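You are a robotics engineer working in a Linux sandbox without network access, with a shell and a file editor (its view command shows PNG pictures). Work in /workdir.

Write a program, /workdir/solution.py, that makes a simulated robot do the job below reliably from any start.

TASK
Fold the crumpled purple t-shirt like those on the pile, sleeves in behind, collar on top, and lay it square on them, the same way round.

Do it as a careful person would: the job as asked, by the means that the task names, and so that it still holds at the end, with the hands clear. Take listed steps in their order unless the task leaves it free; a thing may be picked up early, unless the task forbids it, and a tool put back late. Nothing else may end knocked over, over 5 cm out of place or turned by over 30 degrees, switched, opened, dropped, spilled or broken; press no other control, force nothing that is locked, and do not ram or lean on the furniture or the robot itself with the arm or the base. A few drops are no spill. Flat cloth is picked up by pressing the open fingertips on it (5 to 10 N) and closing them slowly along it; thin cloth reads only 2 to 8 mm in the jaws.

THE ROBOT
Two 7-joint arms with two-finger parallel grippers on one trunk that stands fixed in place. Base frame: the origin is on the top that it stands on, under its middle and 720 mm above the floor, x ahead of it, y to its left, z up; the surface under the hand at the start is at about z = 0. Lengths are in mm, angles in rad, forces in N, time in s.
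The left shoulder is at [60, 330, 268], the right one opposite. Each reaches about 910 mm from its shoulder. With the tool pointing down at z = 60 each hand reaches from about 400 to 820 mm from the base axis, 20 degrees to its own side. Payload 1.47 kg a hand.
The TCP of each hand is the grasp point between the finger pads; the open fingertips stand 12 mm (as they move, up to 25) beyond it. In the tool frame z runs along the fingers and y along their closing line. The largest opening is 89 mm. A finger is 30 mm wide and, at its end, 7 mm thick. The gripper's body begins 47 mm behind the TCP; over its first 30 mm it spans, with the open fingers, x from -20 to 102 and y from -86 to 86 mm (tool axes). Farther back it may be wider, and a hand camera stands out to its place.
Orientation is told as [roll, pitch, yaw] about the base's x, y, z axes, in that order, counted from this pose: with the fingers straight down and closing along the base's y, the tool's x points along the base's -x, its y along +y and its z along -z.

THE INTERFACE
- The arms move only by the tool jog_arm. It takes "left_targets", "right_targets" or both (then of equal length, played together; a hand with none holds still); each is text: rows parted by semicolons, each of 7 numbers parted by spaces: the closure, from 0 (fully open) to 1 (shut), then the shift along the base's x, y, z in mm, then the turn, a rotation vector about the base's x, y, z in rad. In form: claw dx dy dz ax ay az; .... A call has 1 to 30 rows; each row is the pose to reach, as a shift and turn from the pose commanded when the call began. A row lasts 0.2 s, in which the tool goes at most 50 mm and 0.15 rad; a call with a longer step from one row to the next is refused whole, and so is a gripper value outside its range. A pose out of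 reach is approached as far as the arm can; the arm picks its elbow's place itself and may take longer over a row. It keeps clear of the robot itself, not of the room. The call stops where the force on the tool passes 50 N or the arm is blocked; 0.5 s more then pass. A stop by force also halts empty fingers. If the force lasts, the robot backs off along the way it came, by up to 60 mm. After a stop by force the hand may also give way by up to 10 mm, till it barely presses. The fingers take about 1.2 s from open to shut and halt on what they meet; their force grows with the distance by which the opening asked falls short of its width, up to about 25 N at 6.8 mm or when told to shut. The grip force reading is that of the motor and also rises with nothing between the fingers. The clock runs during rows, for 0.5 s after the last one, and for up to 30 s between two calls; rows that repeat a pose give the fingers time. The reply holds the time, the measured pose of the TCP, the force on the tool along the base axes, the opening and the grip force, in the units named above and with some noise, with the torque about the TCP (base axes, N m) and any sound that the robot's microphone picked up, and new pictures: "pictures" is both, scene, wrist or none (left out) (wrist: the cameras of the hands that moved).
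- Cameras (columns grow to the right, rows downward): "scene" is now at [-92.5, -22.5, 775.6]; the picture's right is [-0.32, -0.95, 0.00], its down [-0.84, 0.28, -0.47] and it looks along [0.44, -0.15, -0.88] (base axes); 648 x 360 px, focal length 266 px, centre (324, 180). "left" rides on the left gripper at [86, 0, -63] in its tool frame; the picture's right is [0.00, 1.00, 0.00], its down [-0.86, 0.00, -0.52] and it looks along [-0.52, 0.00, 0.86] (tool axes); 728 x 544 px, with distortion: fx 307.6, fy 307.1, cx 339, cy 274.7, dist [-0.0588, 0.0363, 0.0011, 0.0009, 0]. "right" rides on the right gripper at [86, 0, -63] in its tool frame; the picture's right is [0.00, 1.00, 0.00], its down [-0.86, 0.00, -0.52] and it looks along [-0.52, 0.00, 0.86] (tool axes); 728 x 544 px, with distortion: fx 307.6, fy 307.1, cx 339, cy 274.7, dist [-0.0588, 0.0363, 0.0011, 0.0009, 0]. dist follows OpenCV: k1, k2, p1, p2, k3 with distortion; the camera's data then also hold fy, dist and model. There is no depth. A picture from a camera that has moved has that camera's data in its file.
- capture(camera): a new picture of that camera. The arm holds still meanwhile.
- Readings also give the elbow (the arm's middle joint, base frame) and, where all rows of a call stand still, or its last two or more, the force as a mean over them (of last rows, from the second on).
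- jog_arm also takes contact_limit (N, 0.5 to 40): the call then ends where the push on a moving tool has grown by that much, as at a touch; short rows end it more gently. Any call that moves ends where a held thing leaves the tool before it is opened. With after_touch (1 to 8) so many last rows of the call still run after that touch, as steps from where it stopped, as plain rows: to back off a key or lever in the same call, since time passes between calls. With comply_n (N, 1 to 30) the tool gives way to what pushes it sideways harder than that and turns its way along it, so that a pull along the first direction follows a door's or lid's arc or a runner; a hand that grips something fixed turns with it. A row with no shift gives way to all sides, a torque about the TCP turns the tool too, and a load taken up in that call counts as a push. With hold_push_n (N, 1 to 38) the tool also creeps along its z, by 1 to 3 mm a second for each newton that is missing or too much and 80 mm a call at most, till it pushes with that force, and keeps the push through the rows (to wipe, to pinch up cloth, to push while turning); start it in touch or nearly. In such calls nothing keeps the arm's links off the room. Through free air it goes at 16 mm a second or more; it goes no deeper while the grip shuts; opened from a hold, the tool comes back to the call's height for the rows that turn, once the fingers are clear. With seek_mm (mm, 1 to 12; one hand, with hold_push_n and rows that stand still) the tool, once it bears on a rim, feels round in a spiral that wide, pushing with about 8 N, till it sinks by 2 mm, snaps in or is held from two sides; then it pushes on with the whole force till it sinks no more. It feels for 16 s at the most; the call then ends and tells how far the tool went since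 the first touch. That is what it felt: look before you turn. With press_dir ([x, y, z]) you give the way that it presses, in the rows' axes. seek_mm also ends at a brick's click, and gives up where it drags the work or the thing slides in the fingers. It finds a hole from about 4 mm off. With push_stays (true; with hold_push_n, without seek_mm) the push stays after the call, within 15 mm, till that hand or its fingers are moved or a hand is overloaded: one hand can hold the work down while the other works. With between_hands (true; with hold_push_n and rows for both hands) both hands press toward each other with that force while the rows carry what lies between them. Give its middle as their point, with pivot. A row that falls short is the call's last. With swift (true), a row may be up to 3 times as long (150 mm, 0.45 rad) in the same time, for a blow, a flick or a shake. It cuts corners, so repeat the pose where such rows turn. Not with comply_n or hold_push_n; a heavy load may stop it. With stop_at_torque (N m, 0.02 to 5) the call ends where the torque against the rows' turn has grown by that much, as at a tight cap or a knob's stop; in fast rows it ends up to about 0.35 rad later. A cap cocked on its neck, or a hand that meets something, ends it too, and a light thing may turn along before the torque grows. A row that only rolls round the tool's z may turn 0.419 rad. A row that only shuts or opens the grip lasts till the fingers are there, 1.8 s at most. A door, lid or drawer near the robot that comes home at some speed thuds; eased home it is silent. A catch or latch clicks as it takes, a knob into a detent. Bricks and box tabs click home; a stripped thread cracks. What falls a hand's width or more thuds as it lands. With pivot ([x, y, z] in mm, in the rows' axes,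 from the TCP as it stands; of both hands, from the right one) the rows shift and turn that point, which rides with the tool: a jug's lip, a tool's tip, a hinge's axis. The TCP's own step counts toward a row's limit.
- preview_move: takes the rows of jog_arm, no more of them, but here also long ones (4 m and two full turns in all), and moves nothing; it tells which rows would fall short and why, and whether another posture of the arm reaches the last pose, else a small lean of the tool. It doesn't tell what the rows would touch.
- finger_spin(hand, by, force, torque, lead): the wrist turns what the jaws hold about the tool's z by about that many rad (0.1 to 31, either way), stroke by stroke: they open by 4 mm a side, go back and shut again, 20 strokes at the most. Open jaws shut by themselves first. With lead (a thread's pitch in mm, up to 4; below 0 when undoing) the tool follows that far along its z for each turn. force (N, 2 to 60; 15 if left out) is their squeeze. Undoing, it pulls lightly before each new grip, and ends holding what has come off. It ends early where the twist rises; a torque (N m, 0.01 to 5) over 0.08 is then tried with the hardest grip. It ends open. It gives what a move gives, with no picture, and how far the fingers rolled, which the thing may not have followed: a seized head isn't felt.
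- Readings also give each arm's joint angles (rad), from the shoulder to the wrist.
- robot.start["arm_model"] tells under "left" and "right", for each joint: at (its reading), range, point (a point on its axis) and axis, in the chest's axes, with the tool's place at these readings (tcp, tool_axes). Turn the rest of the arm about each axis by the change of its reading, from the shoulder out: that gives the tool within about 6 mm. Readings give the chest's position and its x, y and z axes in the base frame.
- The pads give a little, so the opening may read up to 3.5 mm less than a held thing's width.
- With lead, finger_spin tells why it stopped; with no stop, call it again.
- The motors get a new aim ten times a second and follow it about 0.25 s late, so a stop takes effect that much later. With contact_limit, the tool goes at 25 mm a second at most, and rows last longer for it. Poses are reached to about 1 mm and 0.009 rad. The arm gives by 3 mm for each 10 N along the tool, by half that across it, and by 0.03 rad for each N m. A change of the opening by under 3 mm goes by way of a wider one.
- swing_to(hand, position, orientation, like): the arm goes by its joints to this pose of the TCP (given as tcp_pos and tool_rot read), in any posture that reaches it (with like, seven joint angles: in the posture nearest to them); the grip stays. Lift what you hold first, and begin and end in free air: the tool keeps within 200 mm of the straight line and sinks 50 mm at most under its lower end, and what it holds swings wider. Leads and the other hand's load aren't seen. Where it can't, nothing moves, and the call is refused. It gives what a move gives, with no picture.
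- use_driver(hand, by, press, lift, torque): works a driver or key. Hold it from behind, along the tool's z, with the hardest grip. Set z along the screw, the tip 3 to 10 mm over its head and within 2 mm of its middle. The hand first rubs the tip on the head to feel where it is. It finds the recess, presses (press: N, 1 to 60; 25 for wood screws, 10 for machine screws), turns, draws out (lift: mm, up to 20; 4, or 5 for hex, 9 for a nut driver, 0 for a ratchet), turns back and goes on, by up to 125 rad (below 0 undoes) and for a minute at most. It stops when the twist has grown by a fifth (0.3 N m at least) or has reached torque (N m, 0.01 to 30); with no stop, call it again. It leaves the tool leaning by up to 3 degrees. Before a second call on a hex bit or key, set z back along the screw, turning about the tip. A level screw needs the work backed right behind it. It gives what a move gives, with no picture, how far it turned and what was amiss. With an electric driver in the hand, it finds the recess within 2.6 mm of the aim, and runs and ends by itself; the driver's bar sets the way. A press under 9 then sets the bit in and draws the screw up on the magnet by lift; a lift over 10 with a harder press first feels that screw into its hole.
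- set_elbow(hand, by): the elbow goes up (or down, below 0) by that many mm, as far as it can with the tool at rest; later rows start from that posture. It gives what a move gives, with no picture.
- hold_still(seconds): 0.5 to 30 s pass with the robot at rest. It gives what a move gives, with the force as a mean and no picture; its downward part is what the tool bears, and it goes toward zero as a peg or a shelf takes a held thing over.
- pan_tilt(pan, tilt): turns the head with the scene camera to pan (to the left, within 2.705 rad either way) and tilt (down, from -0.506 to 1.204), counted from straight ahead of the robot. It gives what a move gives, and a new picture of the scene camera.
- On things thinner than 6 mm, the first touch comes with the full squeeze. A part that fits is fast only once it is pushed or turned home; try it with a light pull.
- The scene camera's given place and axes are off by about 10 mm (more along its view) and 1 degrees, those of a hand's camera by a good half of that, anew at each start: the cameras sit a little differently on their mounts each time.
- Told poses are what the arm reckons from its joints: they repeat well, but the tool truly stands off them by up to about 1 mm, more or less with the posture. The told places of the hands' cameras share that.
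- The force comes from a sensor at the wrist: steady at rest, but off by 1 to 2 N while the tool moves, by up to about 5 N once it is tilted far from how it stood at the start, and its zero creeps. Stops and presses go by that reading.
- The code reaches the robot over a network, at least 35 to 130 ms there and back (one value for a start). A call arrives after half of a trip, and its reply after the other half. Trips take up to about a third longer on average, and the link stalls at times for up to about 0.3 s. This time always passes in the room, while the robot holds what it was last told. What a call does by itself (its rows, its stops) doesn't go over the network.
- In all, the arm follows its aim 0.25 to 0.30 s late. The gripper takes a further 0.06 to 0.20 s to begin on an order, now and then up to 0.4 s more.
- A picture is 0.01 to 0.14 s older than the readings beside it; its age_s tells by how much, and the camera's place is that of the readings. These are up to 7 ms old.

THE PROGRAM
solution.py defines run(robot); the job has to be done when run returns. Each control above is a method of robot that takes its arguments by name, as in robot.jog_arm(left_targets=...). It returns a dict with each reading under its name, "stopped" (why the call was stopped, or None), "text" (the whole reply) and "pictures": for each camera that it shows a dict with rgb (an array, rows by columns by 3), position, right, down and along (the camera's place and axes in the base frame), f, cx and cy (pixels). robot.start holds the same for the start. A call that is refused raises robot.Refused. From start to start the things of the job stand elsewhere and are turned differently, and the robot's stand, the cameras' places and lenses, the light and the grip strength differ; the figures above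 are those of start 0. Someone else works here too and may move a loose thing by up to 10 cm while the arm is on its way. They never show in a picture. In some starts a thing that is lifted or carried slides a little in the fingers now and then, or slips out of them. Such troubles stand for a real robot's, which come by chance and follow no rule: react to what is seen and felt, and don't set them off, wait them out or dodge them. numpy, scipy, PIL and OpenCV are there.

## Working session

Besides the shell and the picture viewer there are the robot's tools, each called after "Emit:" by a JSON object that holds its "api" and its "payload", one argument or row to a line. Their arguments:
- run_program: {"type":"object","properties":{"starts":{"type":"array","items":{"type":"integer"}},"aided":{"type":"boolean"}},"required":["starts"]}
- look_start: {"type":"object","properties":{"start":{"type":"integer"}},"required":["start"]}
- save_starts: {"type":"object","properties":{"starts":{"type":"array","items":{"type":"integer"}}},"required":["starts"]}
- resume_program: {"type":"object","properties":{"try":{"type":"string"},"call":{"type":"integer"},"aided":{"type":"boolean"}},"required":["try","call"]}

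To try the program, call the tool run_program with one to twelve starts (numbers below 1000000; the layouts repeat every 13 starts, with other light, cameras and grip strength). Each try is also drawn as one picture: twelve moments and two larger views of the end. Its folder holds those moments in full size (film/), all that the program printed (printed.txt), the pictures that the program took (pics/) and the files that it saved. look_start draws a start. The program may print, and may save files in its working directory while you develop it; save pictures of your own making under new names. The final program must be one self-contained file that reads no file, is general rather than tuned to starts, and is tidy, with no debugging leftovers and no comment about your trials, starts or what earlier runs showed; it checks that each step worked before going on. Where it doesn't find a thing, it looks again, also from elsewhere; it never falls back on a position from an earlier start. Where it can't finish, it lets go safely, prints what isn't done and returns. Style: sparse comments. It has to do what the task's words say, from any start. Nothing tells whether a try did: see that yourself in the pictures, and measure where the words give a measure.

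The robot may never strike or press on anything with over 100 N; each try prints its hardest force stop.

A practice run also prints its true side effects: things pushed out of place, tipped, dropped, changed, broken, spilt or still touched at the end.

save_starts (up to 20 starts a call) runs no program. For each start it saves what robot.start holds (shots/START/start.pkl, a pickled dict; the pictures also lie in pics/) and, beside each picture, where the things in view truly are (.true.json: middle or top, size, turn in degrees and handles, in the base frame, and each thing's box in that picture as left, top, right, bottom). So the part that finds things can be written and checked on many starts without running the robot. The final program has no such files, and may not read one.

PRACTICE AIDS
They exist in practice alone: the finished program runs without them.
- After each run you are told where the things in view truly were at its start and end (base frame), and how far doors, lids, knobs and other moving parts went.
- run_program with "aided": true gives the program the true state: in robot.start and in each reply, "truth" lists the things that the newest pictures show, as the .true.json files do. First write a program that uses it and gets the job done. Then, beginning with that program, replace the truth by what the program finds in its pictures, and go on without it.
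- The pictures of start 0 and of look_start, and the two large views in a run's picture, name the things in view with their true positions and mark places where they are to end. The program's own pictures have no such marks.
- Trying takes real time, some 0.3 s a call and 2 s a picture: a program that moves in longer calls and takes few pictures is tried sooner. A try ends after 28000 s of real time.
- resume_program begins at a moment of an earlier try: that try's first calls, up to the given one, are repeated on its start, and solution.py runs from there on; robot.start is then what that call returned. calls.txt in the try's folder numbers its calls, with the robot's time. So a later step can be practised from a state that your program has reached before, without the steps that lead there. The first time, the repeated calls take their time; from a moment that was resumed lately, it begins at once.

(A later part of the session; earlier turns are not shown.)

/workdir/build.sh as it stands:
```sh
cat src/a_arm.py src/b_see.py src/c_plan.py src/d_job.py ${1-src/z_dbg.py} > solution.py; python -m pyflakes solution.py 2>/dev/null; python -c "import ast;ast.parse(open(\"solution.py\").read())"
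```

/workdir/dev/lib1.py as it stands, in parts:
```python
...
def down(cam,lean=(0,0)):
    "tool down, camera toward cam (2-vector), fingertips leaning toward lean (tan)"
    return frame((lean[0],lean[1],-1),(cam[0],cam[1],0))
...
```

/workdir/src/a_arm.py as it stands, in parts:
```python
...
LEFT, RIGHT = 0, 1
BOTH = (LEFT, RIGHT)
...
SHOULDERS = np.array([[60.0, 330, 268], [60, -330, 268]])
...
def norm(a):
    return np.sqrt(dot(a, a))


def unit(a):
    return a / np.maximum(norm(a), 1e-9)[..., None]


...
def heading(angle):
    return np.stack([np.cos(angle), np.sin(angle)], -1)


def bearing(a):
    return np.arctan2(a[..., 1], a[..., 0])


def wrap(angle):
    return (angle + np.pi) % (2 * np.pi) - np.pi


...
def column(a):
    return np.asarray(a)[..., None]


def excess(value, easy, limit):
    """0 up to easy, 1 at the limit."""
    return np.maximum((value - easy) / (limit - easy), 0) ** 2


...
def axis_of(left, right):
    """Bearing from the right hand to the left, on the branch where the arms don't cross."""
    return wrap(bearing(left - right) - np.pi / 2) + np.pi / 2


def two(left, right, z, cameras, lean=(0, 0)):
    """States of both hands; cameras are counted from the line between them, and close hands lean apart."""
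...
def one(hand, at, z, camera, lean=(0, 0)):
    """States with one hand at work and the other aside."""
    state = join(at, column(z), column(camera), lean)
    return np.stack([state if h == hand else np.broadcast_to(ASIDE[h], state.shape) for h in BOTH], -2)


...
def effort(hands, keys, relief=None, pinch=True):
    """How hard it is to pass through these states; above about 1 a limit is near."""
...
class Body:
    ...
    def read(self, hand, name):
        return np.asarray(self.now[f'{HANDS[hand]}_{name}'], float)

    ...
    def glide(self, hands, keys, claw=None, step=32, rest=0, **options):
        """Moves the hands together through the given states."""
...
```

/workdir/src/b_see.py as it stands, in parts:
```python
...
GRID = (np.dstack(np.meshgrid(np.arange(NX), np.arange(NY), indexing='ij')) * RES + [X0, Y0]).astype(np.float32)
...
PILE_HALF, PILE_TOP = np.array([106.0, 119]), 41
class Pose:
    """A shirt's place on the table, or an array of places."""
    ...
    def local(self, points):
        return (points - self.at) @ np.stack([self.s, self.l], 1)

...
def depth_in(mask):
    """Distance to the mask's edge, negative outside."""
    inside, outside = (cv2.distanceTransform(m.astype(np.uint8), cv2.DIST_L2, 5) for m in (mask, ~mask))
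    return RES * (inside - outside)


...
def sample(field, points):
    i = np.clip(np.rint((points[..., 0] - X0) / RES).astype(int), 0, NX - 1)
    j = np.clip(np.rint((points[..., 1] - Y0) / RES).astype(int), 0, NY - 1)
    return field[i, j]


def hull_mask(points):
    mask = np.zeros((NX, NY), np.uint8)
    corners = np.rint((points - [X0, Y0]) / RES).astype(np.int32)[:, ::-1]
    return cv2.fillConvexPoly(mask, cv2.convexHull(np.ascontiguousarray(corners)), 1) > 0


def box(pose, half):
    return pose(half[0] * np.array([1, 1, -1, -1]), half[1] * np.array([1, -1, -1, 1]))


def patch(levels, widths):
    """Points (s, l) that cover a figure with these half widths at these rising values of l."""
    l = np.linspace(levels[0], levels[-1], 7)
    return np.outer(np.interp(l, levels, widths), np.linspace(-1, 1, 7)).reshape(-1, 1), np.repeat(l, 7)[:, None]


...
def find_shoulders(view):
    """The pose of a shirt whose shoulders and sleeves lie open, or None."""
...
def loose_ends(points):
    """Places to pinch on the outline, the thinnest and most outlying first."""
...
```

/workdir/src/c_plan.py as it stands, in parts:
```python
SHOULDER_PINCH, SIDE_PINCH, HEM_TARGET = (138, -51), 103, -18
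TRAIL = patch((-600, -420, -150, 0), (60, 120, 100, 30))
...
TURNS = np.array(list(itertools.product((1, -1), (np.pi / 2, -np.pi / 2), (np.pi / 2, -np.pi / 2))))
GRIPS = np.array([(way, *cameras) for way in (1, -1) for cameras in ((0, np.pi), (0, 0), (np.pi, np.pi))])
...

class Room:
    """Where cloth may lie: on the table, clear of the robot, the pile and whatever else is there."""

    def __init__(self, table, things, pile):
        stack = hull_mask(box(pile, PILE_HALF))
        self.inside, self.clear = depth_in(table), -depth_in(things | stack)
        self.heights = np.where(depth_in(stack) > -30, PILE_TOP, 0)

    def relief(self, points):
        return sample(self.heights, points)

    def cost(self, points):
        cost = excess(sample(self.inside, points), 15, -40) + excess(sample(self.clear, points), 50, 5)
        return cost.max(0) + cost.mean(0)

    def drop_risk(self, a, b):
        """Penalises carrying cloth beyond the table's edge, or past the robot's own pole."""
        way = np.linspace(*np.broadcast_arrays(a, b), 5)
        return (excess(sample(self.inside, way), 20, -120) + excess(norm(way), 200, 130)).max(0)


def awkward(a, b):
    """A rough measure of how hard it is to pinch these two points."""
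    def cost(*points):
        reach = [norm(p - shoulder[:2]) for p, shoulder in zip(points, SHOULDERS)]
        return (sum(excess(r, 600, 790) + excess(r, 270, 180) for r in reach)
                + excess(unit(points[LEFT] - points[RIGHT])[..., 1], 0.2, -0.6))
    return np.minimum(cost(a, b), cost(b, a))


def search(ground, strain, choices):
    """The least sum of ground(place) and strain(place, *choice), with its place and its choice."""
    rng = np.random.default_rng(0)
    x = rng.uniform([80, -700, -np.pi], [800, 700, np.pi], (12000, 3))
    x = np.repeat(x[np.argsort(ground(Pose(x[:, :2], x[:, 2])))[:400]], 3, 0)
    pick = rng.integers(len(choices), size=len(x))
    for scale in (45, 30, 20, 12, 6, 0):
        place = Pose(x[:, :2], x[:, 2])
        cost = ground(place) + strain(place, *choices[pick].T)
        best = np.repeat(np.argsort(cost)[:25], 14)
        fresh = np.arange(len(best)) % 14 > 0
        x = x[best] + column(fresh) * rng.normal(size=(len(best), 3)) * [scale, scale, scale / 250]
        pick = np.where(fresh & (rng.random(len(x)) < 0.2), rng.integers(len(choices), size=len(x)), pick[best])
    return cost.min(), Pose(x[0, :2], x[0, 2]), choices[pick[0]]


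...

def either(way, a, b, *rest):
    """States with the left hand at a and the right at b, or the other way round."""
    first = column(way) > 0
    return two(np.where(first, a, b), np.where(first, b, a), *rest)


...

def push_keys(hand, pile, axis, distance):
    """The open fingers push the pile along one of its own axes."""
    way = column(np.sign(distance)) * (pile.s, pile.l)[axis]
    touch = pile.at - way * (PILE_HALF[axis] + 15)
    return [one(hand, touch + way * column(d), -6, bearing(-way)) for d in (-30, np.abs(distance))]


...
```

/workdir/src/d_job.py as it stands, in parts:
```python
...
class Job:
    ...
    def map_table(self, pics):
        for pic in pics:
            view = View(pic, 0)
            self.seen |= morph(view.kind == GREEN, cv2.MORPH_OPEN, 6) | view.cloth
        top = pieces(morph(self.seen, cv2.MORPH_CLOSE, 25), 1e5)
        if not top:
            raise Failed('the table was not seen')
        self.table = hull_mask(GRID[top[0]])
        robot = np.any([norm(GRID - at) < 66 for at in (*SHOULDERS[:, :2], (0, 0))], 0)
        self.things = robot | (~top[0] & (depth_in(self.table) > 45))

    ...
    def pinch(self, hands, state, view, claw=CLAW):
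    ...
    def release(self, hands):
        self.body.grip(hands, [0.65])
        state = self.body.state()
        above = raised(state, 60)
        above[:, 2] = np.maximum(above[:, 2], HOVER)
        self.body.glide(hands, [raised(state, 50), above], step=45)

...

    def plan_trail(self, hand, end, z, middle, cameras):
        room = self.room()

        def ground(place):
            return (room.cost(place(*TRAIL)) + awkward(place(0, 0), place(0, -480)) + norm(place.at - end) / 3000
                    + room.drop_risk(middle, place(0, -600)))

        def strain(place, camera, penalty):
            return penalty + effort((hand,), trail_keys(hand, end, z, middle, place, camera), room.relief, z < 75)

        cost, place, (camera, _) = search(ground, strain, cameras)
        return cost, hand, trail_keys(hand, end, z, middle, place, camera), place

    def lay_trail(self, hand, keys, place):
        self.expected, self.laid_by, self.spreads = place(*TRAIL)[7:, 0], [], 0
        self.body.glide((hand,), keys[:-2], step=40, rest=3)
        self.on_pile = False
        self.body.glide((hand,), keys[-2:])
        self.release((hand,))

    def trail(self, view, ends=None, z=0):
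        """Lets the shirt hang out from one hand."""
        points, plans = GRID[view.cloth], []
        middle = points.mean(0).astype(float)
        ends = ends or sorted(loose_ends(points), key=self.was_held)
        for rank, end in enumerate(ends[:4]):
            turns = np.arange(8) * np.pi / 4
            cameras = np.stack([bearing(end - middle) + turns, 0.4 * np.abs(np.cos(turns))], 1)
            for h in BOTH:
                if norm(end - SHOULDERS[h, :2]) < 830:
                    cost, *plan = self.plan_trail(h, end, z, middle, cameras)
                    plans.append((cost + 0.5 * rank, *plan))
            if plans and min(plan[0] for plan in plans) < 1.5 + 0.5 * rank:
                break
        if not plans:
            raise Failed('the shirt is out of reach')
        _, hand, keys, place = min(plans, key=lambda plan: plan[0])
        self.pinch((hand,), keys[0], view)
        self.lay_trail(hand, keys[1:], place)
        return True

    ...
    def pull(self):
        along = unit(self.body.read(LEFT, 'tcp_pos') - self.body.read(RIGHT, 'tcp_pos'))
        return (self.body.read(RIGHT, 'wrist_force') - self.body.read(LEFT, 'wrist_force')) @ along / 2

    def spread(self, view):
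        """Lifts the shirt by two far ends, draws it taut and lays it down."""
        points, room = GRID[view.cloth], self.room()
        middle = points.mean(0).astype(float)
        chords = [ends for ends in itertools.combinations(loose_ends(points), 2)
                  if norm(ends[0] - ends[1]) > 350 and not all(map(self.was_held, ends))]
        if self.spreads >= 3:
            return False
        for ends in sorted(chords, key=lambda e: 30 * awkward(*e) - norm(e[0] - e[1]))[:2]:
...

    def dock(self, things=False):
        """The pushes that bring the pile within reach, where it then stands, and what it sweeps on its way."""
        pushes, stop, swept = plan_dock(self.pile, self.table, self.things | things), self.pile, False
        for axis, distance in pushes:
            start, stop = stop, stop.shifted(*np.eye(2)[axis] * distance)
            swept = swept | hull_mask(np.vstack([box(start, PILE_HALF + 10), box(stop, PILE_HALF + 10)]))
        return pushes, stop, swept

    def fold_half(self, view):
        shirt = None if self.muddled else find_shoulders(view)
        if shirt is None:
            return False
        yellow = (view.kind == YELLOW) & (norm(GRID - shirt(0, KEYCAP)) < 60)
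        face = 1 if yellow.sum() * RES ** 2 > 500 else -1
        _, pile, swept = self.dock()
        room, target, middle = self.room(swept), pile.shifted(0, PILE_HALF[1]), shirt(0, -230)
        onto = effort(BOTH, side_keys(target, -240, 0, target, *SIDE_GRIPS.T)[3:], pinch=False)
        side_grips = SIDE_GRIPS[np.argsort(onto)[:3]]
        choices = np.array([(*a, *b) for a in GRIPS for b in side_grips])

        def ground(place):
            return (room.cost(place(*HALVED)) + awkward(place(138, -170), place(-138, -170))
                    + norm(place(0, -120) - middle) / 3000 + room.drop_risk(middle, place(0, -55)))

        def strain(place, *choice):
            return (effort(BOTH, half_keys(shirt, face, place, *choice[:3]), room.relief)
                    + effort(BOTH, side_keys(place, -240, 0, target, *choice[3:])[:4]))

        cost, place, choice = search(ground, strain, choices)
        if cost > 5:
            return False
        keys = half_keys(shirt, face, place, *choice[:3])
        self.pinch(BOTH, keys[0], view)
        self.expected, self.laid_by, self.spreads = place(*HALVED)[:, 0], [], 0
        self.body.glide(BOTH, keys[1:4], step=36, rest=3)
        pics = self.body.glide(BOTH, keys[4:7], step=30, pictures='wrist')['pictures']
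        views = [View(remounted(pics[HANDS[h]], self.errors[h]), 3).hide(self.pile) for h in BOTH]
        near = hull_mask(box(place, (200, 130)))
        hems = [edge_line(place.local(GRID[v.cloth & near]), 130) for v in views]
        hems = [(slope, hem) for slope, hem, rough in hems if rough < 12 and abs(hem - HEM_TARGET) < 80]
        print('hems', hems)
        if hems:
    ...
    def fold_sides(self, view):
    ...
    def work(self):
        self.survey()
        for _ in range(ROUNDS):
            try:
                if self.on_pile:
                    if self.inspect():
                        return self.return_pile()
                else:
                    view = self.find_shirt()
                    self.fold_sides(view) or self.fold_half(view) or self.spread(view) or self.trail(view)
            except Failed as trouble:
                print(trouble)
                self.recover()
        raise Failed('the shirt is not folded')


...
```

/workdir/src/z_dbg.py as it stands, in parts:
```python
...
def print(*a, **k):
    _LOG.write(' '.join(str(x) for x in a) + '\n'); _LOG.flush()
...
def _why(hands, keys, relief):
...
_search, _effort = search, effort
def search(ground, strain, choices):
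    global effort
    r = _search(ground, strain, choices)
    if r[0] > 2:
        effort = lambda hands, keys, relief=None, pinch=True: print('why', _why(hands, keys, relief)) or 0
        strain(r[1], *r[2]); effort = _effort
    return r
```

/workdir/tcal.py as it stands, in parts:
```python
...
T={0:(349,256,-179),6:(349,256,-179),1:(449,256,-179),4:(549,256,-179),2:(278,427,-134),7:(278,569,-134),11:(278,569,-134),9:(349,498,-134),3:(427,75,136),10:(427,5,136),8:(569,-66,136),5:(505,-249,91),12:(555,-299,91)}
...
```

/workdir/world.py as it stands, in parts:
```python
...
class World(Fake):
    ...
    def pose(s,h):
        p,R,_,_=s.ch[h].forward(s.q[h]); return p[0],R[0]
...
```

View /workdir/v/a.png

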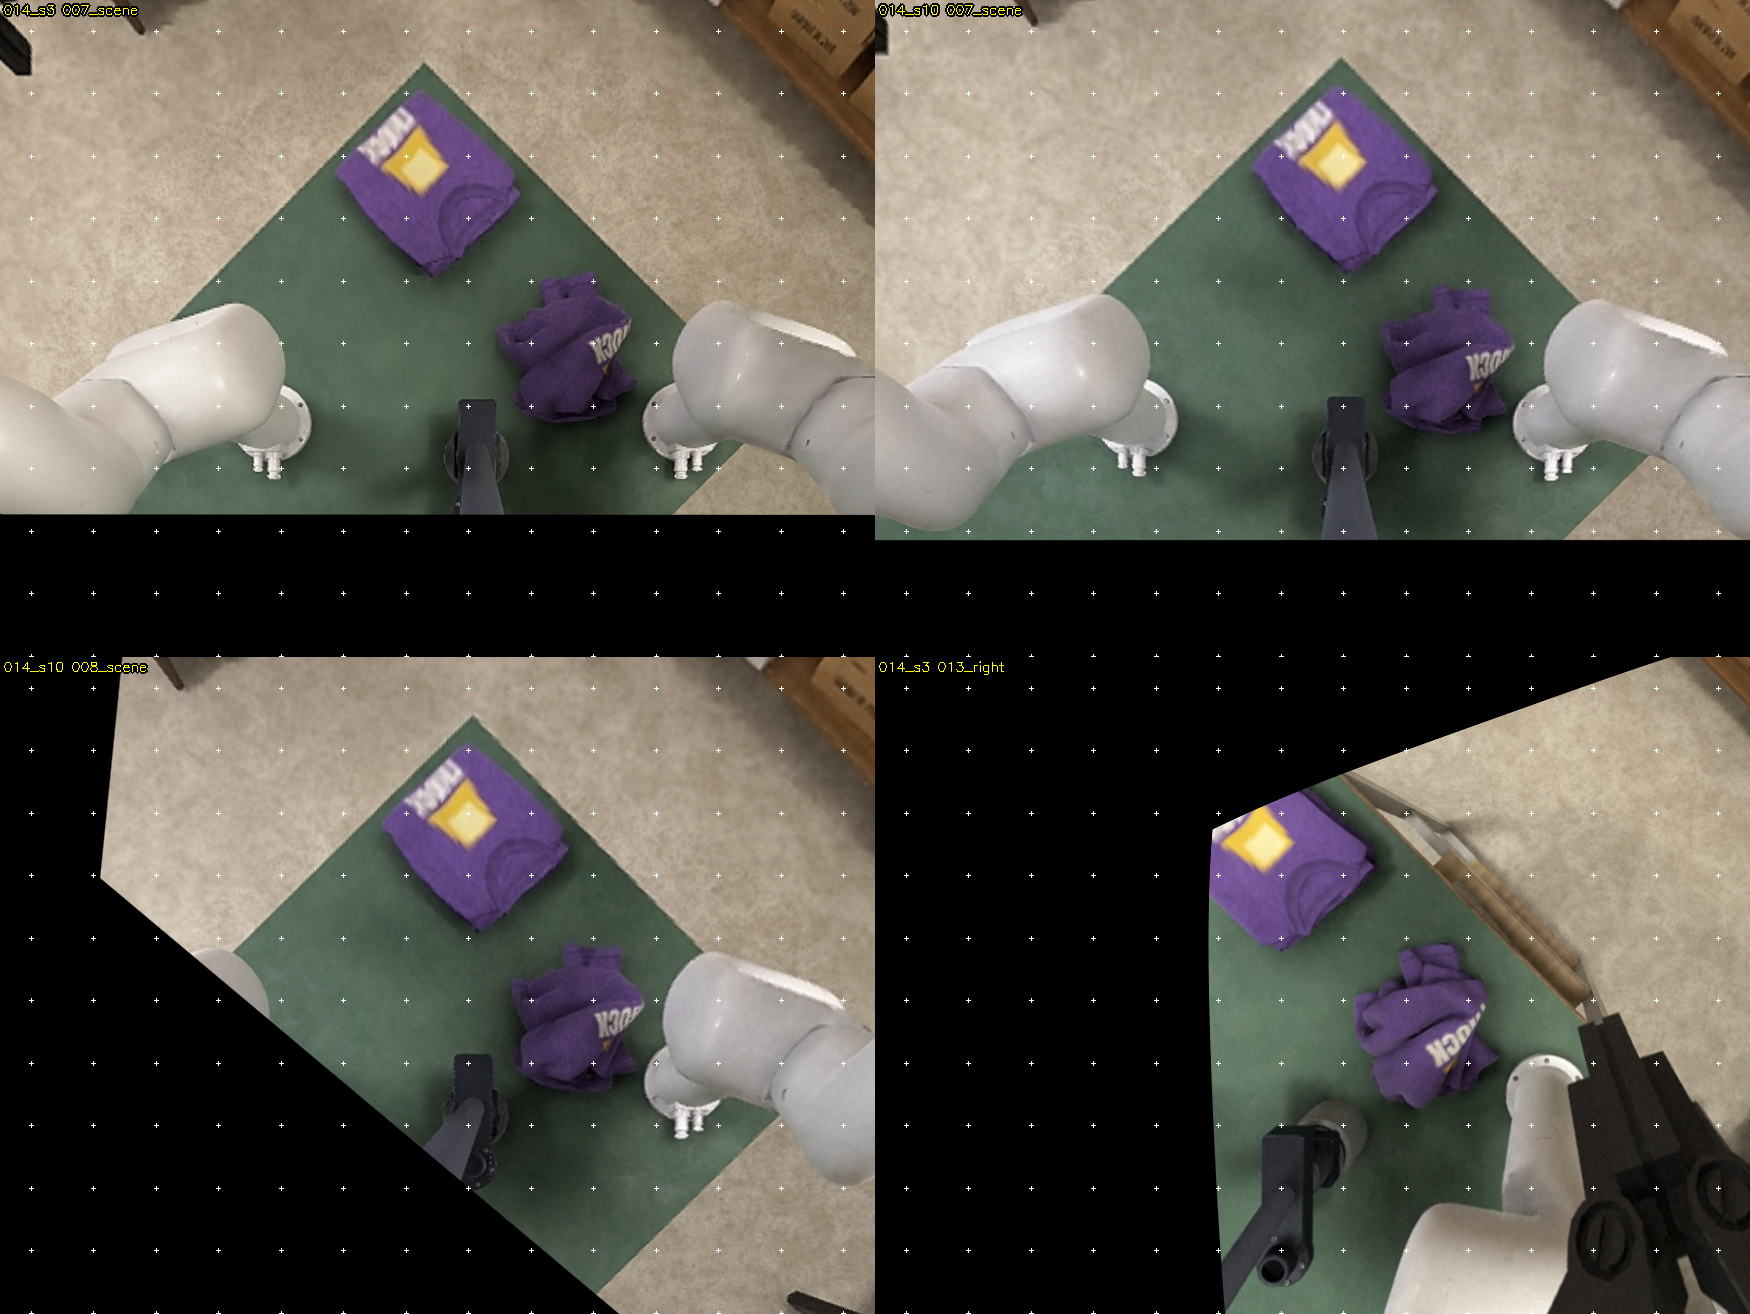

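```bash
cd /workdir && python - <<'EOF'
s=open('src/c_plan.py').read()
a=s.index("TRAIL = "); b=s.index("TURNS = ")
s=s[:a]+'''TRAIL = patch((-570, -420, -150, 0), (30, 90, 80, 15))
SPREAD = (np.array([[-1], [1]]) * [228, 189, 150, 140, 70, 0, 90]).reshape(-1, 1), np.tile(
    [-135, -223, -280, -350, -345, -300, -260], 2)[:, None]
HALVED, SLEEVES = patch((-250, 0), (174, 174)), patch((-205, -120, -50), (212, 262, 174))
'''+s[b:]
a=s.index("class Room:"); b=s.index("def search(")
s=s[:a]+'''class Room:
    """Where cloth may lie: on the table, clear of the robot, the pile and whatever else is there."""

    def __init__(self, table, things, pile):
        self.inside, self.clear = depth_in(table), -depth_in(things)
        self.off_pile = -depth_in(hull_mask(box(pile, PILE_HALF)))

    def relief(self, points):
        return PILE_TOP * (sample(self.off_pile, points) < 25)

    def cost(self, firm, loose):
        """Firm points must lie flat and free; loose ones may droop over an edge or touch something."""
        costs = (excess(sample(self.inside, firm), 10, -35) + excess(sample(self.clear, firm), 30, -3)
                 + excess(sample(self.off_pile, firm), 40, 3),
                 excess(sample(self.inside, loose), 10, -90) + excess(sample(self.clear, loose), 25, -30)
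                 + np.clip((35 - sample(self.off_pile, loose)) / 60, 0, 1))
        return sum(c.max(0) + c.mean(0) for c in costs)

    def drop_risk(self, a, b):
        """Penalises carrying cloth beyond the table's edge, or against the robot's own pole."""
        way = np.linspace(*np.broadcast_arrays(a, b), 5)
        return (excess(sample(self.inside, way), 20, -120) + excess(norm(way), 130, 65)).max(0)


def awkward(a, b):
    """A rough measure of how hard it is to pinch these two points."""
    def cost(*points):
        reach = [norm(p - shoulder[:2]) for p, shoulder in zip(points, SHOULDERS)]
        return (sum(excess(r, 600, 790) + excess(r, 260, 170) for r in reach)
                + excess(unit(points[LEFT] - points[RIGHT])[..., 1], 0.3, -0.5))
    return np.minimum(cost(a, b), cost(b, a)) + sum(excess(p[..., 0], 160, 60) for p in (a, b))


'''+s[b:]
a=s.index("def either("); b=s.index("def push_keys(")
s=s[:a]+'''def either(way, a, b, z, cameras, lean=(0, 0), ease=0):
    """States with the left hand at a and the right at b, or the reverse; ease turns them toward side by side."""
    middle, half = (a + b) / 2, column(way) * (a - b) / 2
    skew = axis_of(half, -half) - np.pi / 2
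    half = column(norm(half)) * heading(np.pi / 2 + skew - ease * (skew - np.clip(skew, -0.6, 0.6)))
    return two(middle + half, middle - half, z, cameras, lean)


def bent(place, s, l, bend):
    """Points of a trail that bows sideways."""
    return place(s - 4 * bend * l / 570 * (1 + l / 570), l)


def trail_keys(hand, end, z, middle, place, camera, bend):
    """One hand lifts the shirt by an end until it hangs free, and lays it down in a line."""
    def key(at, z):
        swung = wrap(bearing(at - SHOULDERS[hand, :2]) - bearing(end - SHOULDERS[hand, :2]))
        return one(hand, at, z, camera + swung)
    return ([key(end, z), key((end + middle) / 2, max(z, 200)), key(middle, 600)]
            + [key(bent(place, 0, l, bend), z) for l, z in ((-570, 600), (-560, 540), (-370, 355), (-185, 185), (0, 18))])


def spread_keys(ends, middle, span, landing, place, way, *cameras):
    """Both hands lift the shirt by two ends, and lay it down as a sheet."""
    centre, half = (ends[0] + ends[1]) / 2, (ends[0] - ends[1]) / 2
    across = np.where(place.s[..., 1] < 0, -span / 2, span / 2)
    lift = [either(way, at + k * half, at - k * half, z, cameras, ease=ease)
            for at, k, z, ease in ((centre, 1, 0, 0), ((centre + middle) / 2, 0.97, 200, 0.5), (middle, 0.97, 460, 1))]
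    return lift + [two(place(across, l), place(-across, l), z, cameras)
                   for l, z in ((-365, 460), (-365, 375), (-325, 310), (-landing, landing + 18))]


def shoulder_pinch(place, spots, room):
    """The effort of pinching the two spots (s, l) of a shirt laid at each of these places."""
    a, b = (place(*spot)[..., None, :] for spot in spots)
    return effort(BOTH, [either(GRIPS[:, 0], a, b, 0, GRIPS.T[1:])], room.relief).min(-1)


def half_keys(shirt, face, place, way, *cameras):
    """Both hands lift the shirt by its shoulders, lay its lower half face down and bring the collar back over it."""
    s, l = SHOULDER_PINCH

    def key(pose, way, l, z, lean=0.0, ease=0):
        return either(way, pose(s, l), pose(-s, l), z, cameras, -lean * pose.l, ease)
    lay = ((-55, 475), (-55, 431), (-125, 381), (-208, 245), (-293, 165), (-130, 50, 0.25), (l, 14, 0.35))
    return ([key(shirt, way, *k) for k in ((l, 0), (-110, 180, 0, 0.5), (-230, 475, 0, 1))]
            + [key(place, way * face, *k) for k in lay])


def side_keys(shirt, fold, z, target, side, way, *cameras):
    """Both hands lift the halved shirt along one side's crease; laid down to and fro, both sides end underneath."""
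    def key(pose, s, z, ease=0):
        return either(way, pose(side * s, -48), pose(side * s, fold + 22), z, cameras, ease=ease)
    lay = ((80, 400), (80, 370), (-148, 156), (128, 16))
    return ([key(shirt, *k) for k in ((SIDE_PINCH, z), (90, z + 100), (0, PILE_TOP + 400, 1))]
            + [key(target, s, PILE_TOP + height) for s, height in lay])


'''+s[b:]
open('src/c_plan.py','w').write(s)

s=open('src/d_job.py').read()
s=s.replace("norm(GRID - at) < 66 for at in (*SHOULDERS[:, :2], (0, 0))]","norm(GRID - at) < r for at, r in zip((*SHOULDERS[:, :2], 0), (64, 64, 52))]")
a=s.index("    def plan_trail("); b=s.index("    def trail(")
s=s[:a]+'''    def plan_trail(self, hand, end, z, middle, cameras):
        room, bends = self.room(), (0, -110, 110)

        def lying(place, bend):
            ends = [bent(place, 0, l, bend) for l in (0, -430, -520)]
            return (room.cost(np.array(ends), bent(place, *TRAIL, bend)) + np.abs(bend) / 300
                    + (awkward(ends[0], ends[1]) + awkward(ends[0], ends[2])) / 2)

        def ground(place):
            return norm(place.at - end) / 3000 + room.drop_risk(middle, place(0, -570))

        def strain(place, camera, penalty, bend):
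            keys = trail_keys(hand, end, z, middle, place, camera, bend)
            return lying(place, bend) + penalty + effort((hand,), keys, room.relief, z < 75)

        cost, place, (camera, _, bend) = search(ground, strain, np.array([(*c, b) for c in cameras for b in bends]),
                                                lambda place: np.min([lying(place, b) for b in bends], 0))
        return cost, hand, trail_keys(hand, end, z, middle, place, camera, bend), bent(place, *TRAIL, bend)[:, 0]

    def lay_trail(self, hand, keys, footprint):
        self.expected, self.laid_by, self.spreads = footprint, [], 0
        self.body.glide((hand,), keys[:-4], step=40, rest=3)
        self.on_pile = False
        self.body.glide((hand,), keys[-4:])
        self.release((hand,))

'''+s[b:]
a=s.index("    def spread("); b=s.index("    def dock(")
s=s[:a]+'''    def plan_spread(self, ends, middle, widest, shirt):
        room = self.room()
        sheet = patch((-230, -135, 0), (185, 228, widest / 2))
        cases = [[(221 * k, -132), (5 * k, -304)] for k in (1, -1)]

        def ground(place):
            return (room.cost(place(*SPREAD), place(*sheet)) + norm(place(0, -200) - middle) / 3000
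                    + room.drop_risk(middle, place(0, -365)) + room.drop_risk(place(-200, -365), place(200, -365)))

        def rough(place):
            return (awkward(place(widest / 2, 0), place(-widest / 2, 0))
                    + sum(awkward(place(*a), place(*b)) for a, b in cases) / 2)

        def strain(place, way, *cameras):
            share = 0.5
            if shirt:
                first_is_sleeve = shirt.local(ends[0])[1] > shirt.local(ends[1])[1]
                share = ((way > 0) == first_is_sleeve) != (place.s[..., 1] < 0)
            after = [np.minimum(shoulder_pinch(place, spots, room), 3) for spots in cases]
            keys = spread_keys(ends, middle, widest, 0, place, way, *cameras)
            return effort(BOTH, keys, room.relief) + share * after[0] + (1 - share) * after[1]

        cost, place, choice = search(ground, strain, TURNS, rough)
        return cost, place, choice, room.relief(place(*sheet)[-14:]).max()

    def spread(self, view, shirt):
        """Lifts the shirt by two far ends, draws it taut and lays it down."""
        points = GRID[view.cloth]
        middle = points.mean(0).astype(float)
        chords = [ends for ends in itertools.combinations(loose_ends(points), 2)
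                  if norm(ends[0] - ends[1]) > 350 and (shirt or not all(map(self.was_held, ends)))]
        if self.spreads >= 3:
            return False
        for ends in sorted(chords, key=lambda e: 30 * awkward(*e) - norm(e[0] - e[1]))[:2]:
            span = 0.97 * norm(ends[0] - ends[1])
            widest = max(span, min(span + 130, 545))
            cost, place, choice, landing = self.plan_spread(ends, middle, widest, shirt)
            if cost < 6:
                break
        else:
            return False
        keys = spread_keys(ends, middle, span, landing, place, *choice)
        self.pinch(BOTH, keys[0], view)
        self.expected, self.spreads = place(*patch((-350, 0), (150, 280)))[:, 0], self.spreads + 1
        self.body.glide(BOTH, keys[1:4], step=38, rest=4)
        slack = self.pull()
        while span < widest - 5 and self.pull() < slack + 0.7:
            span = min(span + 20, widest)
            keys = spread_keys(ends, middle, span, landing, place, *choice)
            self.body.glide(BOTH, keys[3:4], rest=2)
        self.body.glide(BOTH, keys[4:])
        self.release(BOTH)
        self.laid_by, self.muddled = keys[-1][:, :2], False
        return True

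'''+s[b:]
s=s.replace('''    def fold_half(self, view):
        shirt = None if self.muddled else find_shoulders(view)
        if shirt is None:
            return False
''','''    def fold_half(self, view, shirt):
''')
s=s.replace('''            return (room.cost(place(*HALVED)) + awkward(place(138, -170), place(-138, -170))
                    + norm(place(0, -120) - middle) / 3000 + room.drop_risk(middle, place(0, -55)))
''','''            return (room.cost(place(*HALVED), place(*SLEEVES)) + norm(place(0, -120) - middle) / 3000
                    + room.drop_risk(middle, place(0, -55)))
''')
s=s.replace("cost, place, choice = search(ground, strain, choices)","cost, place, choice = search(ground, strain, choices, lambda p: awkward(p(138, -170), p(-138, -170)))")
s=s.replace("self.spreads = place(*HALVED)[:, 0], [], 0","self.spreads = place(*patch((-250, 0), (260, 260)))[:, 0], [], 0")
s=s.replace('''                    self.fold_sides(view) or self.fold_half(view) or self.spread(view) or self.trail(view)
''','''                    if not self.fold_sides(view):
                        shirt = None if self.muddled else find_shoulders(view)
                        (shirt and self.fold_half(view, shirt)) or self.spread(view, shirt) or self.trail(view)
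''')
open('src/d_job.py','w').write(s)
s=open('src/c_plan.py').read()
s=s.replace('''def search(ground, strain, choices):
    """The least sum of ground(place) and strain(place, *choice), with its place and its choice."""''','''def search(ground, strain, choices, rough):
    """The least sum of ground(place) and strain(place, *choice), its place and its choice; rough guesses the strain."""''')
s=s.replace('''    x = np.repeat(x[np.argsort(ground(Pose(x[:, :2], x[:, 2])))[:400]], 3, 0)
''','''    place = Pose(x[:, :2], x[:, 2])
    x = np.repeat(x[np.argsort(ground(place) + rough(place))[:400]], 3, 0)
''')
open('src/c_plan.py','w').write(s)
s=open('src/z_dbg.py').read()
s=s.replace("def search(ground, strain, choices):","def search(ground, strain, choices, rough):").replace("_search(ground, strain, choices)","_search(ground, strain, choices, rough)")
s=s.replace("effort = lambda hands, keys, relief=None, pinch=True: print('why', _why(hands, keys, relief)) or 0","effort = lambda hands, keys, relief=None, pinch=True: (len(keys) > 1 and print('why', _why(hands, keys, relief)), _effort(hands, keys, relief, pinch))[1]")
open('src/z_dbg.py','w').write(s)
EOF
cat > wall.sh <<'EOF'
sh build.sh; (python world.py a.png ${1-0 1 2 3 4 5} > /tmp/o1 2>&1 &  python world.py b.png ${2-7 8 9 10 11 12} > /tmp/o2 2>&1; wait); cat /tmp/o1 /tmp/o2 | sed 's/\[[^]]*\] -\?[0-9]* \[[^]]*\]//g; s/search/S/g; s/ground/g/g; s/np.float[0-9]*//g'
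python -c "
import cv2,numpy as np
cv2.imwrite('v/c.png',np.vstack([cv2.imread('v/a.png'),cv2.imread('v/b.png')]))"
EOF
sh wall.sh
```

```text
0 real 6 sim 172 S 0.41 g 0.10  | S 0.25 g 0.09  | S 0.59 g 0.13  | S 0.49 g 0.08 
1 real 6 sim 174 S 0.24 g 0.06  | S 0.14 g 0.08  | S 0.29 g 0.04  | S 0.36 g 0.02 
2 real 7 sim 226 S 0.13 g 0.06  | S 0.21 g 0.00  | S 0.19 g 0.00  | dock ((2.0806572), [(1, (270.0)), (0, (60.0))]) | S 0.31 g 0.09  | dock ((2.0795271), [(1, (270.0)), (0, (60.0))])
3 real 11 sim 317 S 3.10 g 0.21  | why 0:strain0=1.6(q7 2.6) 1:strain0=0.8(q7 2.6) | S 1.32 g 0.21  | S 8.14 g 1.39  | why 0:strain1=5.4(q7 2.1) 1:strain1=5.4(q7 2.1) 2:strain1=5.8(q7 2.2) | S 3.26 g 1.40  | why 1:strain1=0.5(q7 1.7) 2:strain1=1.5(q7 1.8) | S 2.23 g 1.38  | why | S 1.98 g 1.37  | S 0.54 g 0.25  | S 0.79 g 0.16  | S 1.98 g 1.47  | S 2.02 g 1.37  | why | S 1.95 g 1.37  | Not done: the shirt is not folded
4 real 6 sim 176 S 0.18 g 0.05  | S 0.17 g 0.07  | S 0.34 g 0.08  | S 0.09 g 0.00 
5 real 6 sim 178 S 1.80 g 0.03  | S 0.54 g 0.05  | S 0.63 g 0.05  | S 2.24 g 0.02  | why 9:strain1=1.4(q7 0.9) | why 1:clash=0.7
7 real 7 sim 234 S 0.06 g 0.00  | S 0.22 g 0.05  | dock ((2.1091645), [(1, (360.0)), (0, (150.0))]) | S 1.26 g 0.34  | dock ((2.295806), [(1, (330.0)), (0, (150.0))])
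8 real 6 sim 172 S 0.37 g 0.04  | S 0.24 g 0.02  | S 0.91 g 0.07  | S 2.33 g 0.05  | why 0:strain0=1.3(q7 1.9) 1:strain0=1.9(q7 1.2) 9:strain0=0.6(q7 0.6) 9:strain1=1.0(q7 2.9) | why
9 real 7 sim 231 S 0.10 g 0.03  | S 0.56 g 0.00  | S 0.20 g 0.03  | dock ((1.8339318), [(1, (270.0)), (0, (150.0))]) | S 0.32 g 0.09  | dock ((1.8257767), [(1, (270.0)), (0, (150.0))])
10 real 12 sim 284 S 1.30 g 0.05  | S 1.11 g 0.05  | S 5.38 g 1.43  | why 0:strain0=2.9(q7 2.1) 1:strain0=2.6(q7 2.2) 2:strain0=2.4(q7 2.2) | S 2.10 g 1.38  | why | S 2.11 g 1.40  | why | S 0.70 g 0.08  | S 0.84 g 0.19  | S 12.92 g 1.43  | why 0:strain1=9.2(q7 2.3) 1:strain1=9.3(q7 2.3) 2:strain1=9.9(q7 2.3) | S 7.13 g 1.43  | why 0:clash=0.6 0:strain0=2.5(q7 1.0) 0:tilt1=1.6 1:strain0=0.7(q7 0.6) 6:strain0=1.5(q7 -3.0) | S 1.26 g 0.02  | S 2.14 g 0.02  | why 2:strain1=1.2(q7 -0.5) | S 2.22 g 1.42  | why | S 2.10 g 1.38  | why | Not done: the shirt is not folded
11 real 7 sim 241 S 0.12 g 0.00  | S 9.17 g 0.02  | why 0:strain1=5.7(q7 -2.6) 0:lean1=1.2 0:tilt1=1.7 2:strain1=0.6(q7 0.5) | S 0.39 g 0.06  | dock ((2.108635), [(1, (360.0)), (0, (150.0))]) | S 1.46 g 0.32  | dock ((2.1984608), [(1, (360.0)), (0, (150.0))])
12 real 6 sim 197 S 1.25 g 0.04  | S 0.57 g 0.04  | S 0.69 g 0.08  | dock ((0.7833018), [(0, (120.0))]) | S 1.89 g 0.50  | dock ((0.7616262), [(0, (120.0))])
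```

View /workdir/v/c.png

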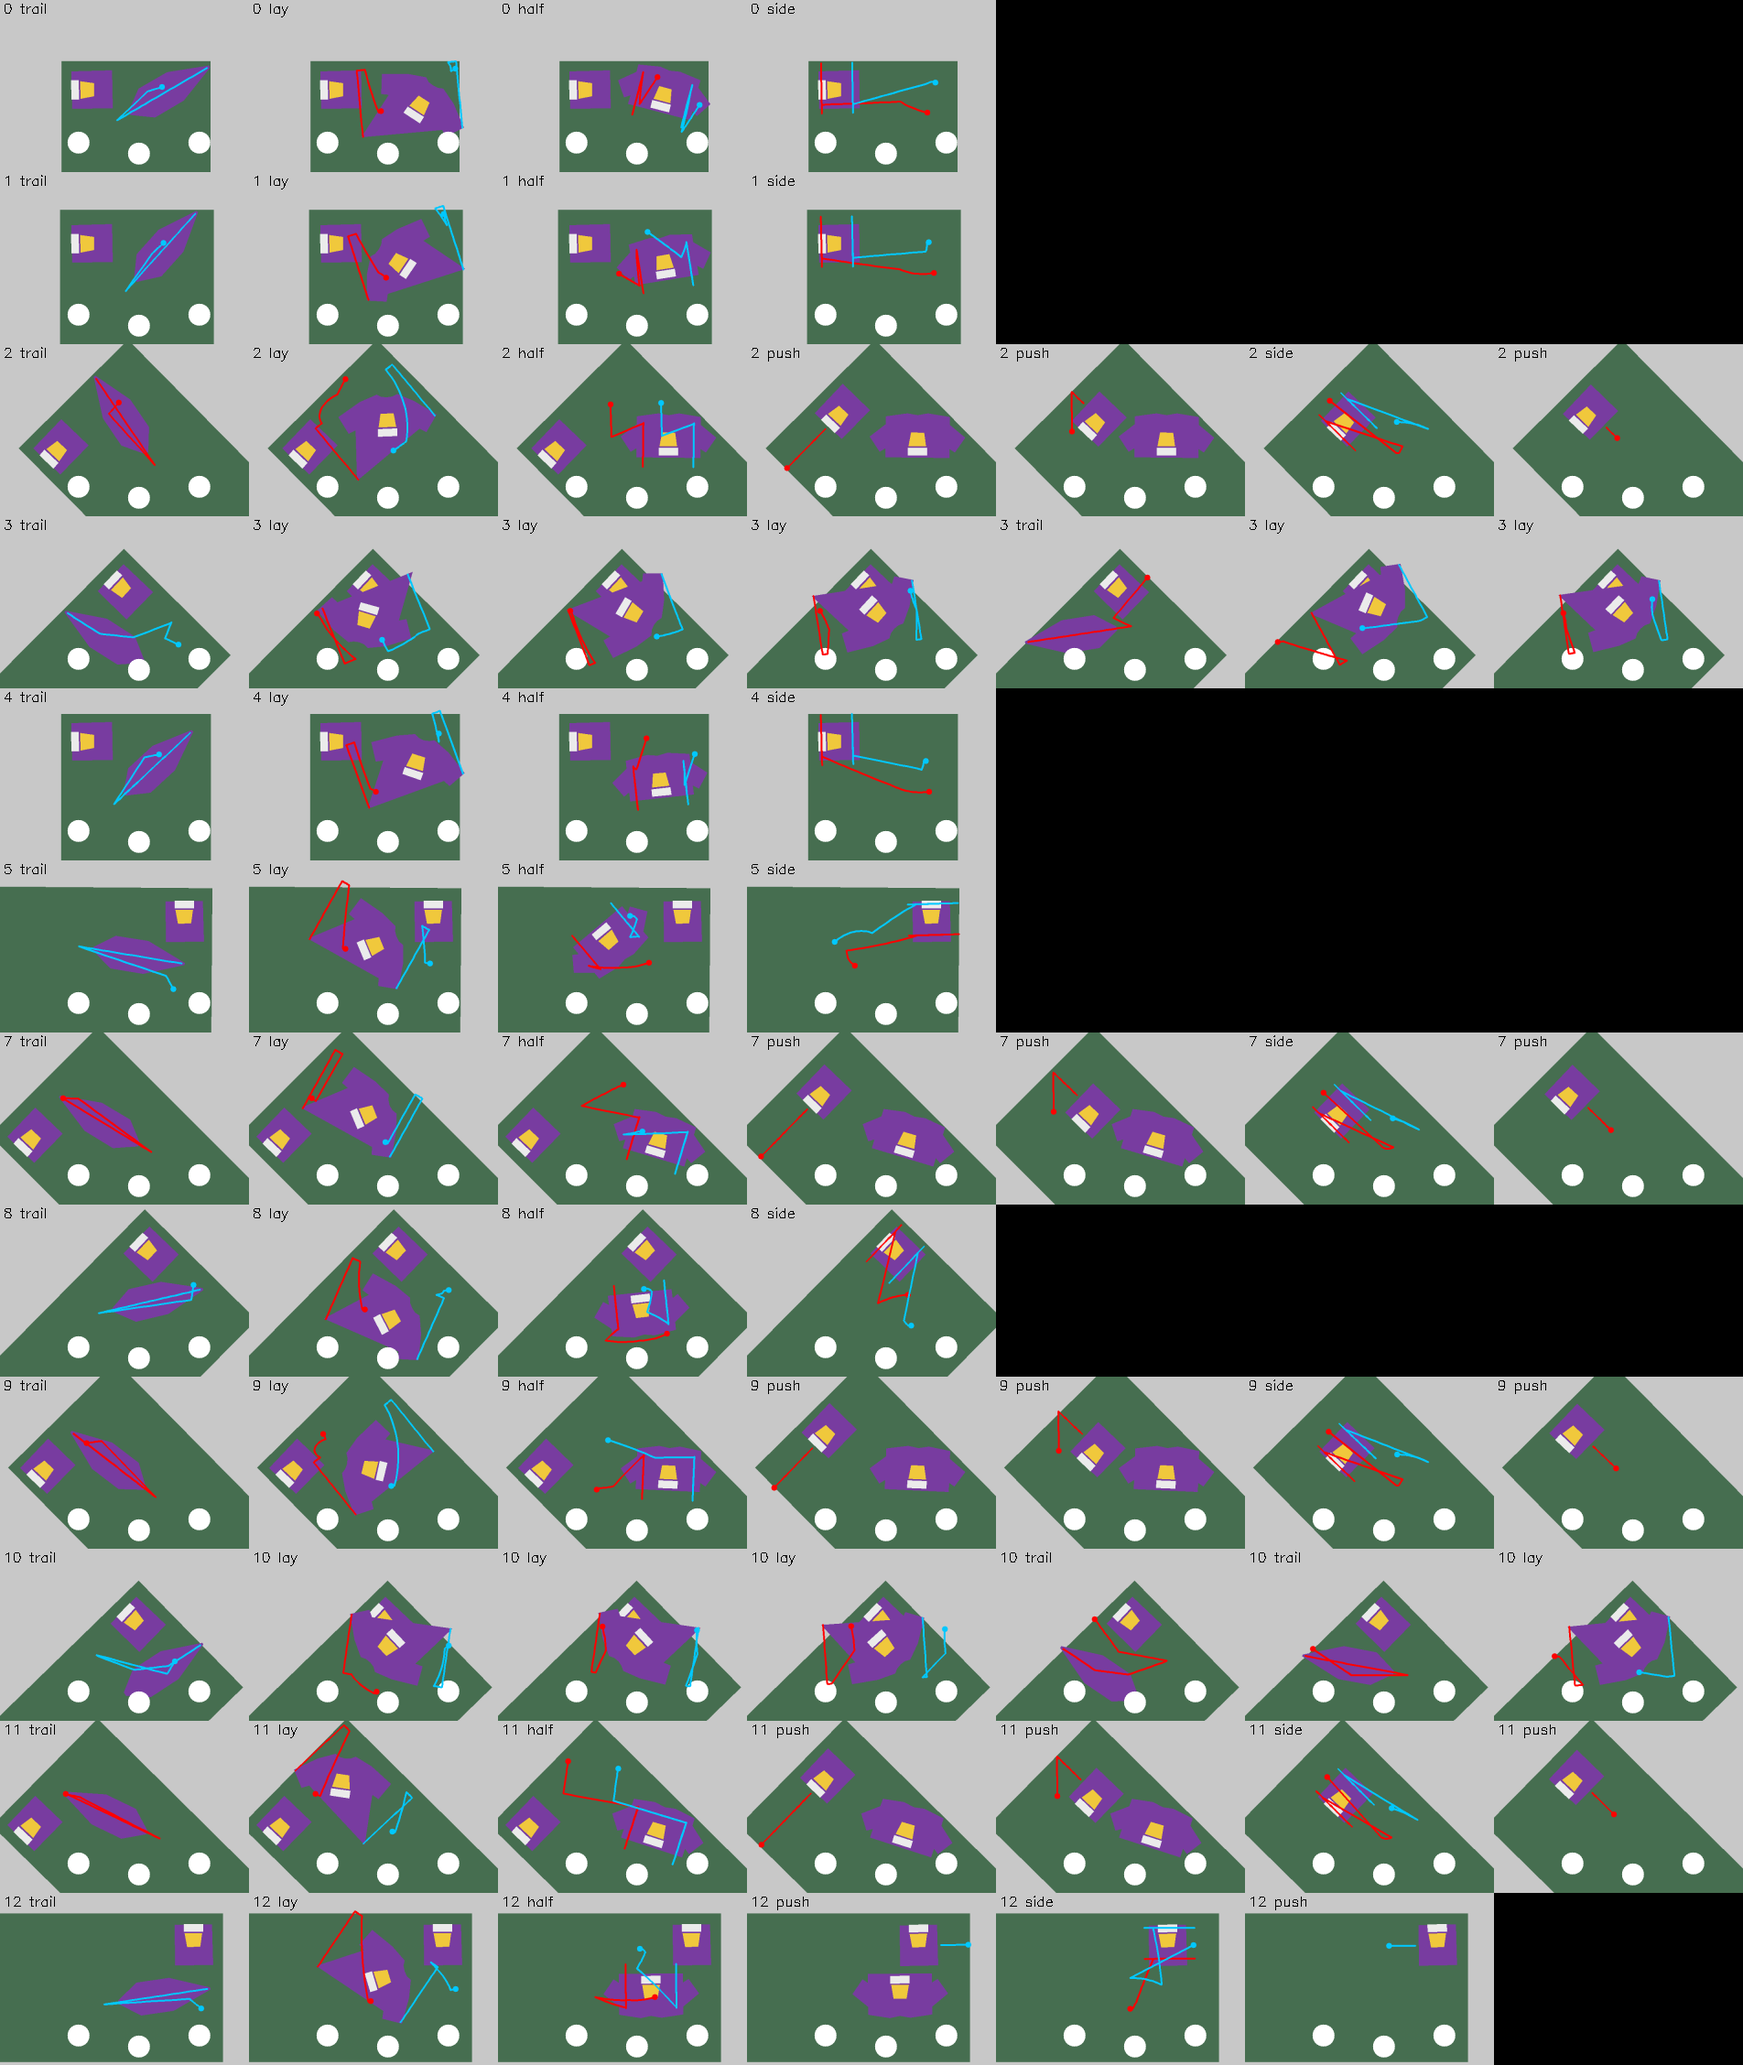

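```bash
cd /workdir && ls runs | tail -3 && grep -h '^shoulders' /tmp/d/start3/log.txt /tmp/d/start10/log.txt; sed -n '/def find_shirt/,/# Handling/p' src/d_job.py; sed -n '/^def find_shoulders/,/^def pinch_point/p' src/b_see.py
```

```text
014_start7
014_start8
014_start9
shoulders 0.5925925925925926 -115.119385 19568
shoulders 0.1111111111111111 -26.787598 64072
shoulders 0.0 -26.793797 78396
shoulders 0.0 -72.799995 82748
shoulders 0.0 -77.193794 80936
shoulders 0.09259259259259259 -31.962795 64276
shoulders 0.2222222222222222 -141.59386 63568
shoulders 0.0 -75.6 80772
shoulders 0.48148148148148145 -114.0 19580
shoulders 0.1111111111111111 -27.5752 64212
shoulders 0.037037037037037035 -72.799995 80076
shoulders 0.07407407407407407 -77.193794 77624
shoulders 0.0 -79.56278 82320
shoulders 0.1111111111111111 -32.0 64152
shoulders 0.18518518518518517 -17.5752 64248
shoulders 0.05555555555555555 -82.7938 80884
    def find_shirt(self):
        """A view that shows the whole shirt and no other cloth."""
        avoid = None
        for attempt in range(4):
            if self.expected is None:
                self.expected = self.off_pile(self.scan())
            if self.expected is None:
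                break
            height = np.clip(0.75 * np.ptp(self.expected, axis=0).max(), 340, 460) + 30 * attempt
            pic, camera = self.look(self.expected, 0, height, avoid)
            top = View(pic, 35)
            if (top.kind == GREEN)[hull_mask(box(self.pile, PILE_HALF - 20))].mean() > 0.06:
                self.locate_pile([box(self.pile, PILE_HALF)])
            view = View(pic, 6)
            unseen = view.blind
            parts = pieces(view.hide(self.pile).cloth & (depth_in(self.table) > -80), 6000)
            self.expected = GRID[parts[0]] if parts else None
            if parts:
                view.cloth = parts[0]
                if attempt >= 2 or (morph(view.cloth, cv2.MORPH_DILATE, 8) & unseen).sum() < 40:
                    return view
                avoid = camera if attempt else None
        self.on_pile = True
        raise Failed('the shirt was not found')

    # Handling
def find_shoulders(view):
    """The pose of a shirt whose shoulders and sleeves lie open, or None."""
    points, shape = GRID[view.cloth], outline((SHOULDER, 2), (SLEEVE[:2], 1))
    guess = Pose((points.min(0) + points.max(0)) / 2, 0)
    pose = match(view.field(), shape, guess, np.ptp(points, axis=0).max() / 2, np.pi, 3)[0]
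    depth = depth_in(view.cloth)
    edge = pose(*shape[:, :2].T)
    astray = (np.abs(sample(depth, edge)) > 12) & ~sample(view.blind, edge)
    chest = sample(depth, pose(*patch((-170, -75), (150, 150))))
    print('shoulders', astray.mean(), chest.min(), len(points)*4)
    return pose if astray.mean() < 0.12 and chest.min() > -5 else None


def find_half(view):
    """The pose of a shirt that lies neatly folded in half, face up, and the l of its fold and of its top, or None."""
    points = GRID[view.cloth]
    for key in view.prints():
        for _ in range(2):
            slope, depth, rough = edge_line(Pose(key.at, key.angle + np.pi).local(points), 140)
            key = Pose(key.at, key.angle + np.arctan(slope))
        pose, fold = key.shifted(0, -KEYCAP), KEYCAP - depth
        s, l = pose.local(points).T
        top, band = l[np.abs(s) < 110].max(), s[np.abs(l - fold - 25) < 8]
        print('half', fold, top, rough, band.min(initial=0), band.max(initial=0), s.min(), s.max())
        if (rough < 9 and abs(top - fold - 2 * PILE_HALF[1]) < 24 and -20 < top < 20
                and min(band.max(initial=0), -band.min(initial=0)) > HALF_WIDTH - 25):
            return pose, fold, top
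    return None


def pinch_point(points, corner):
```

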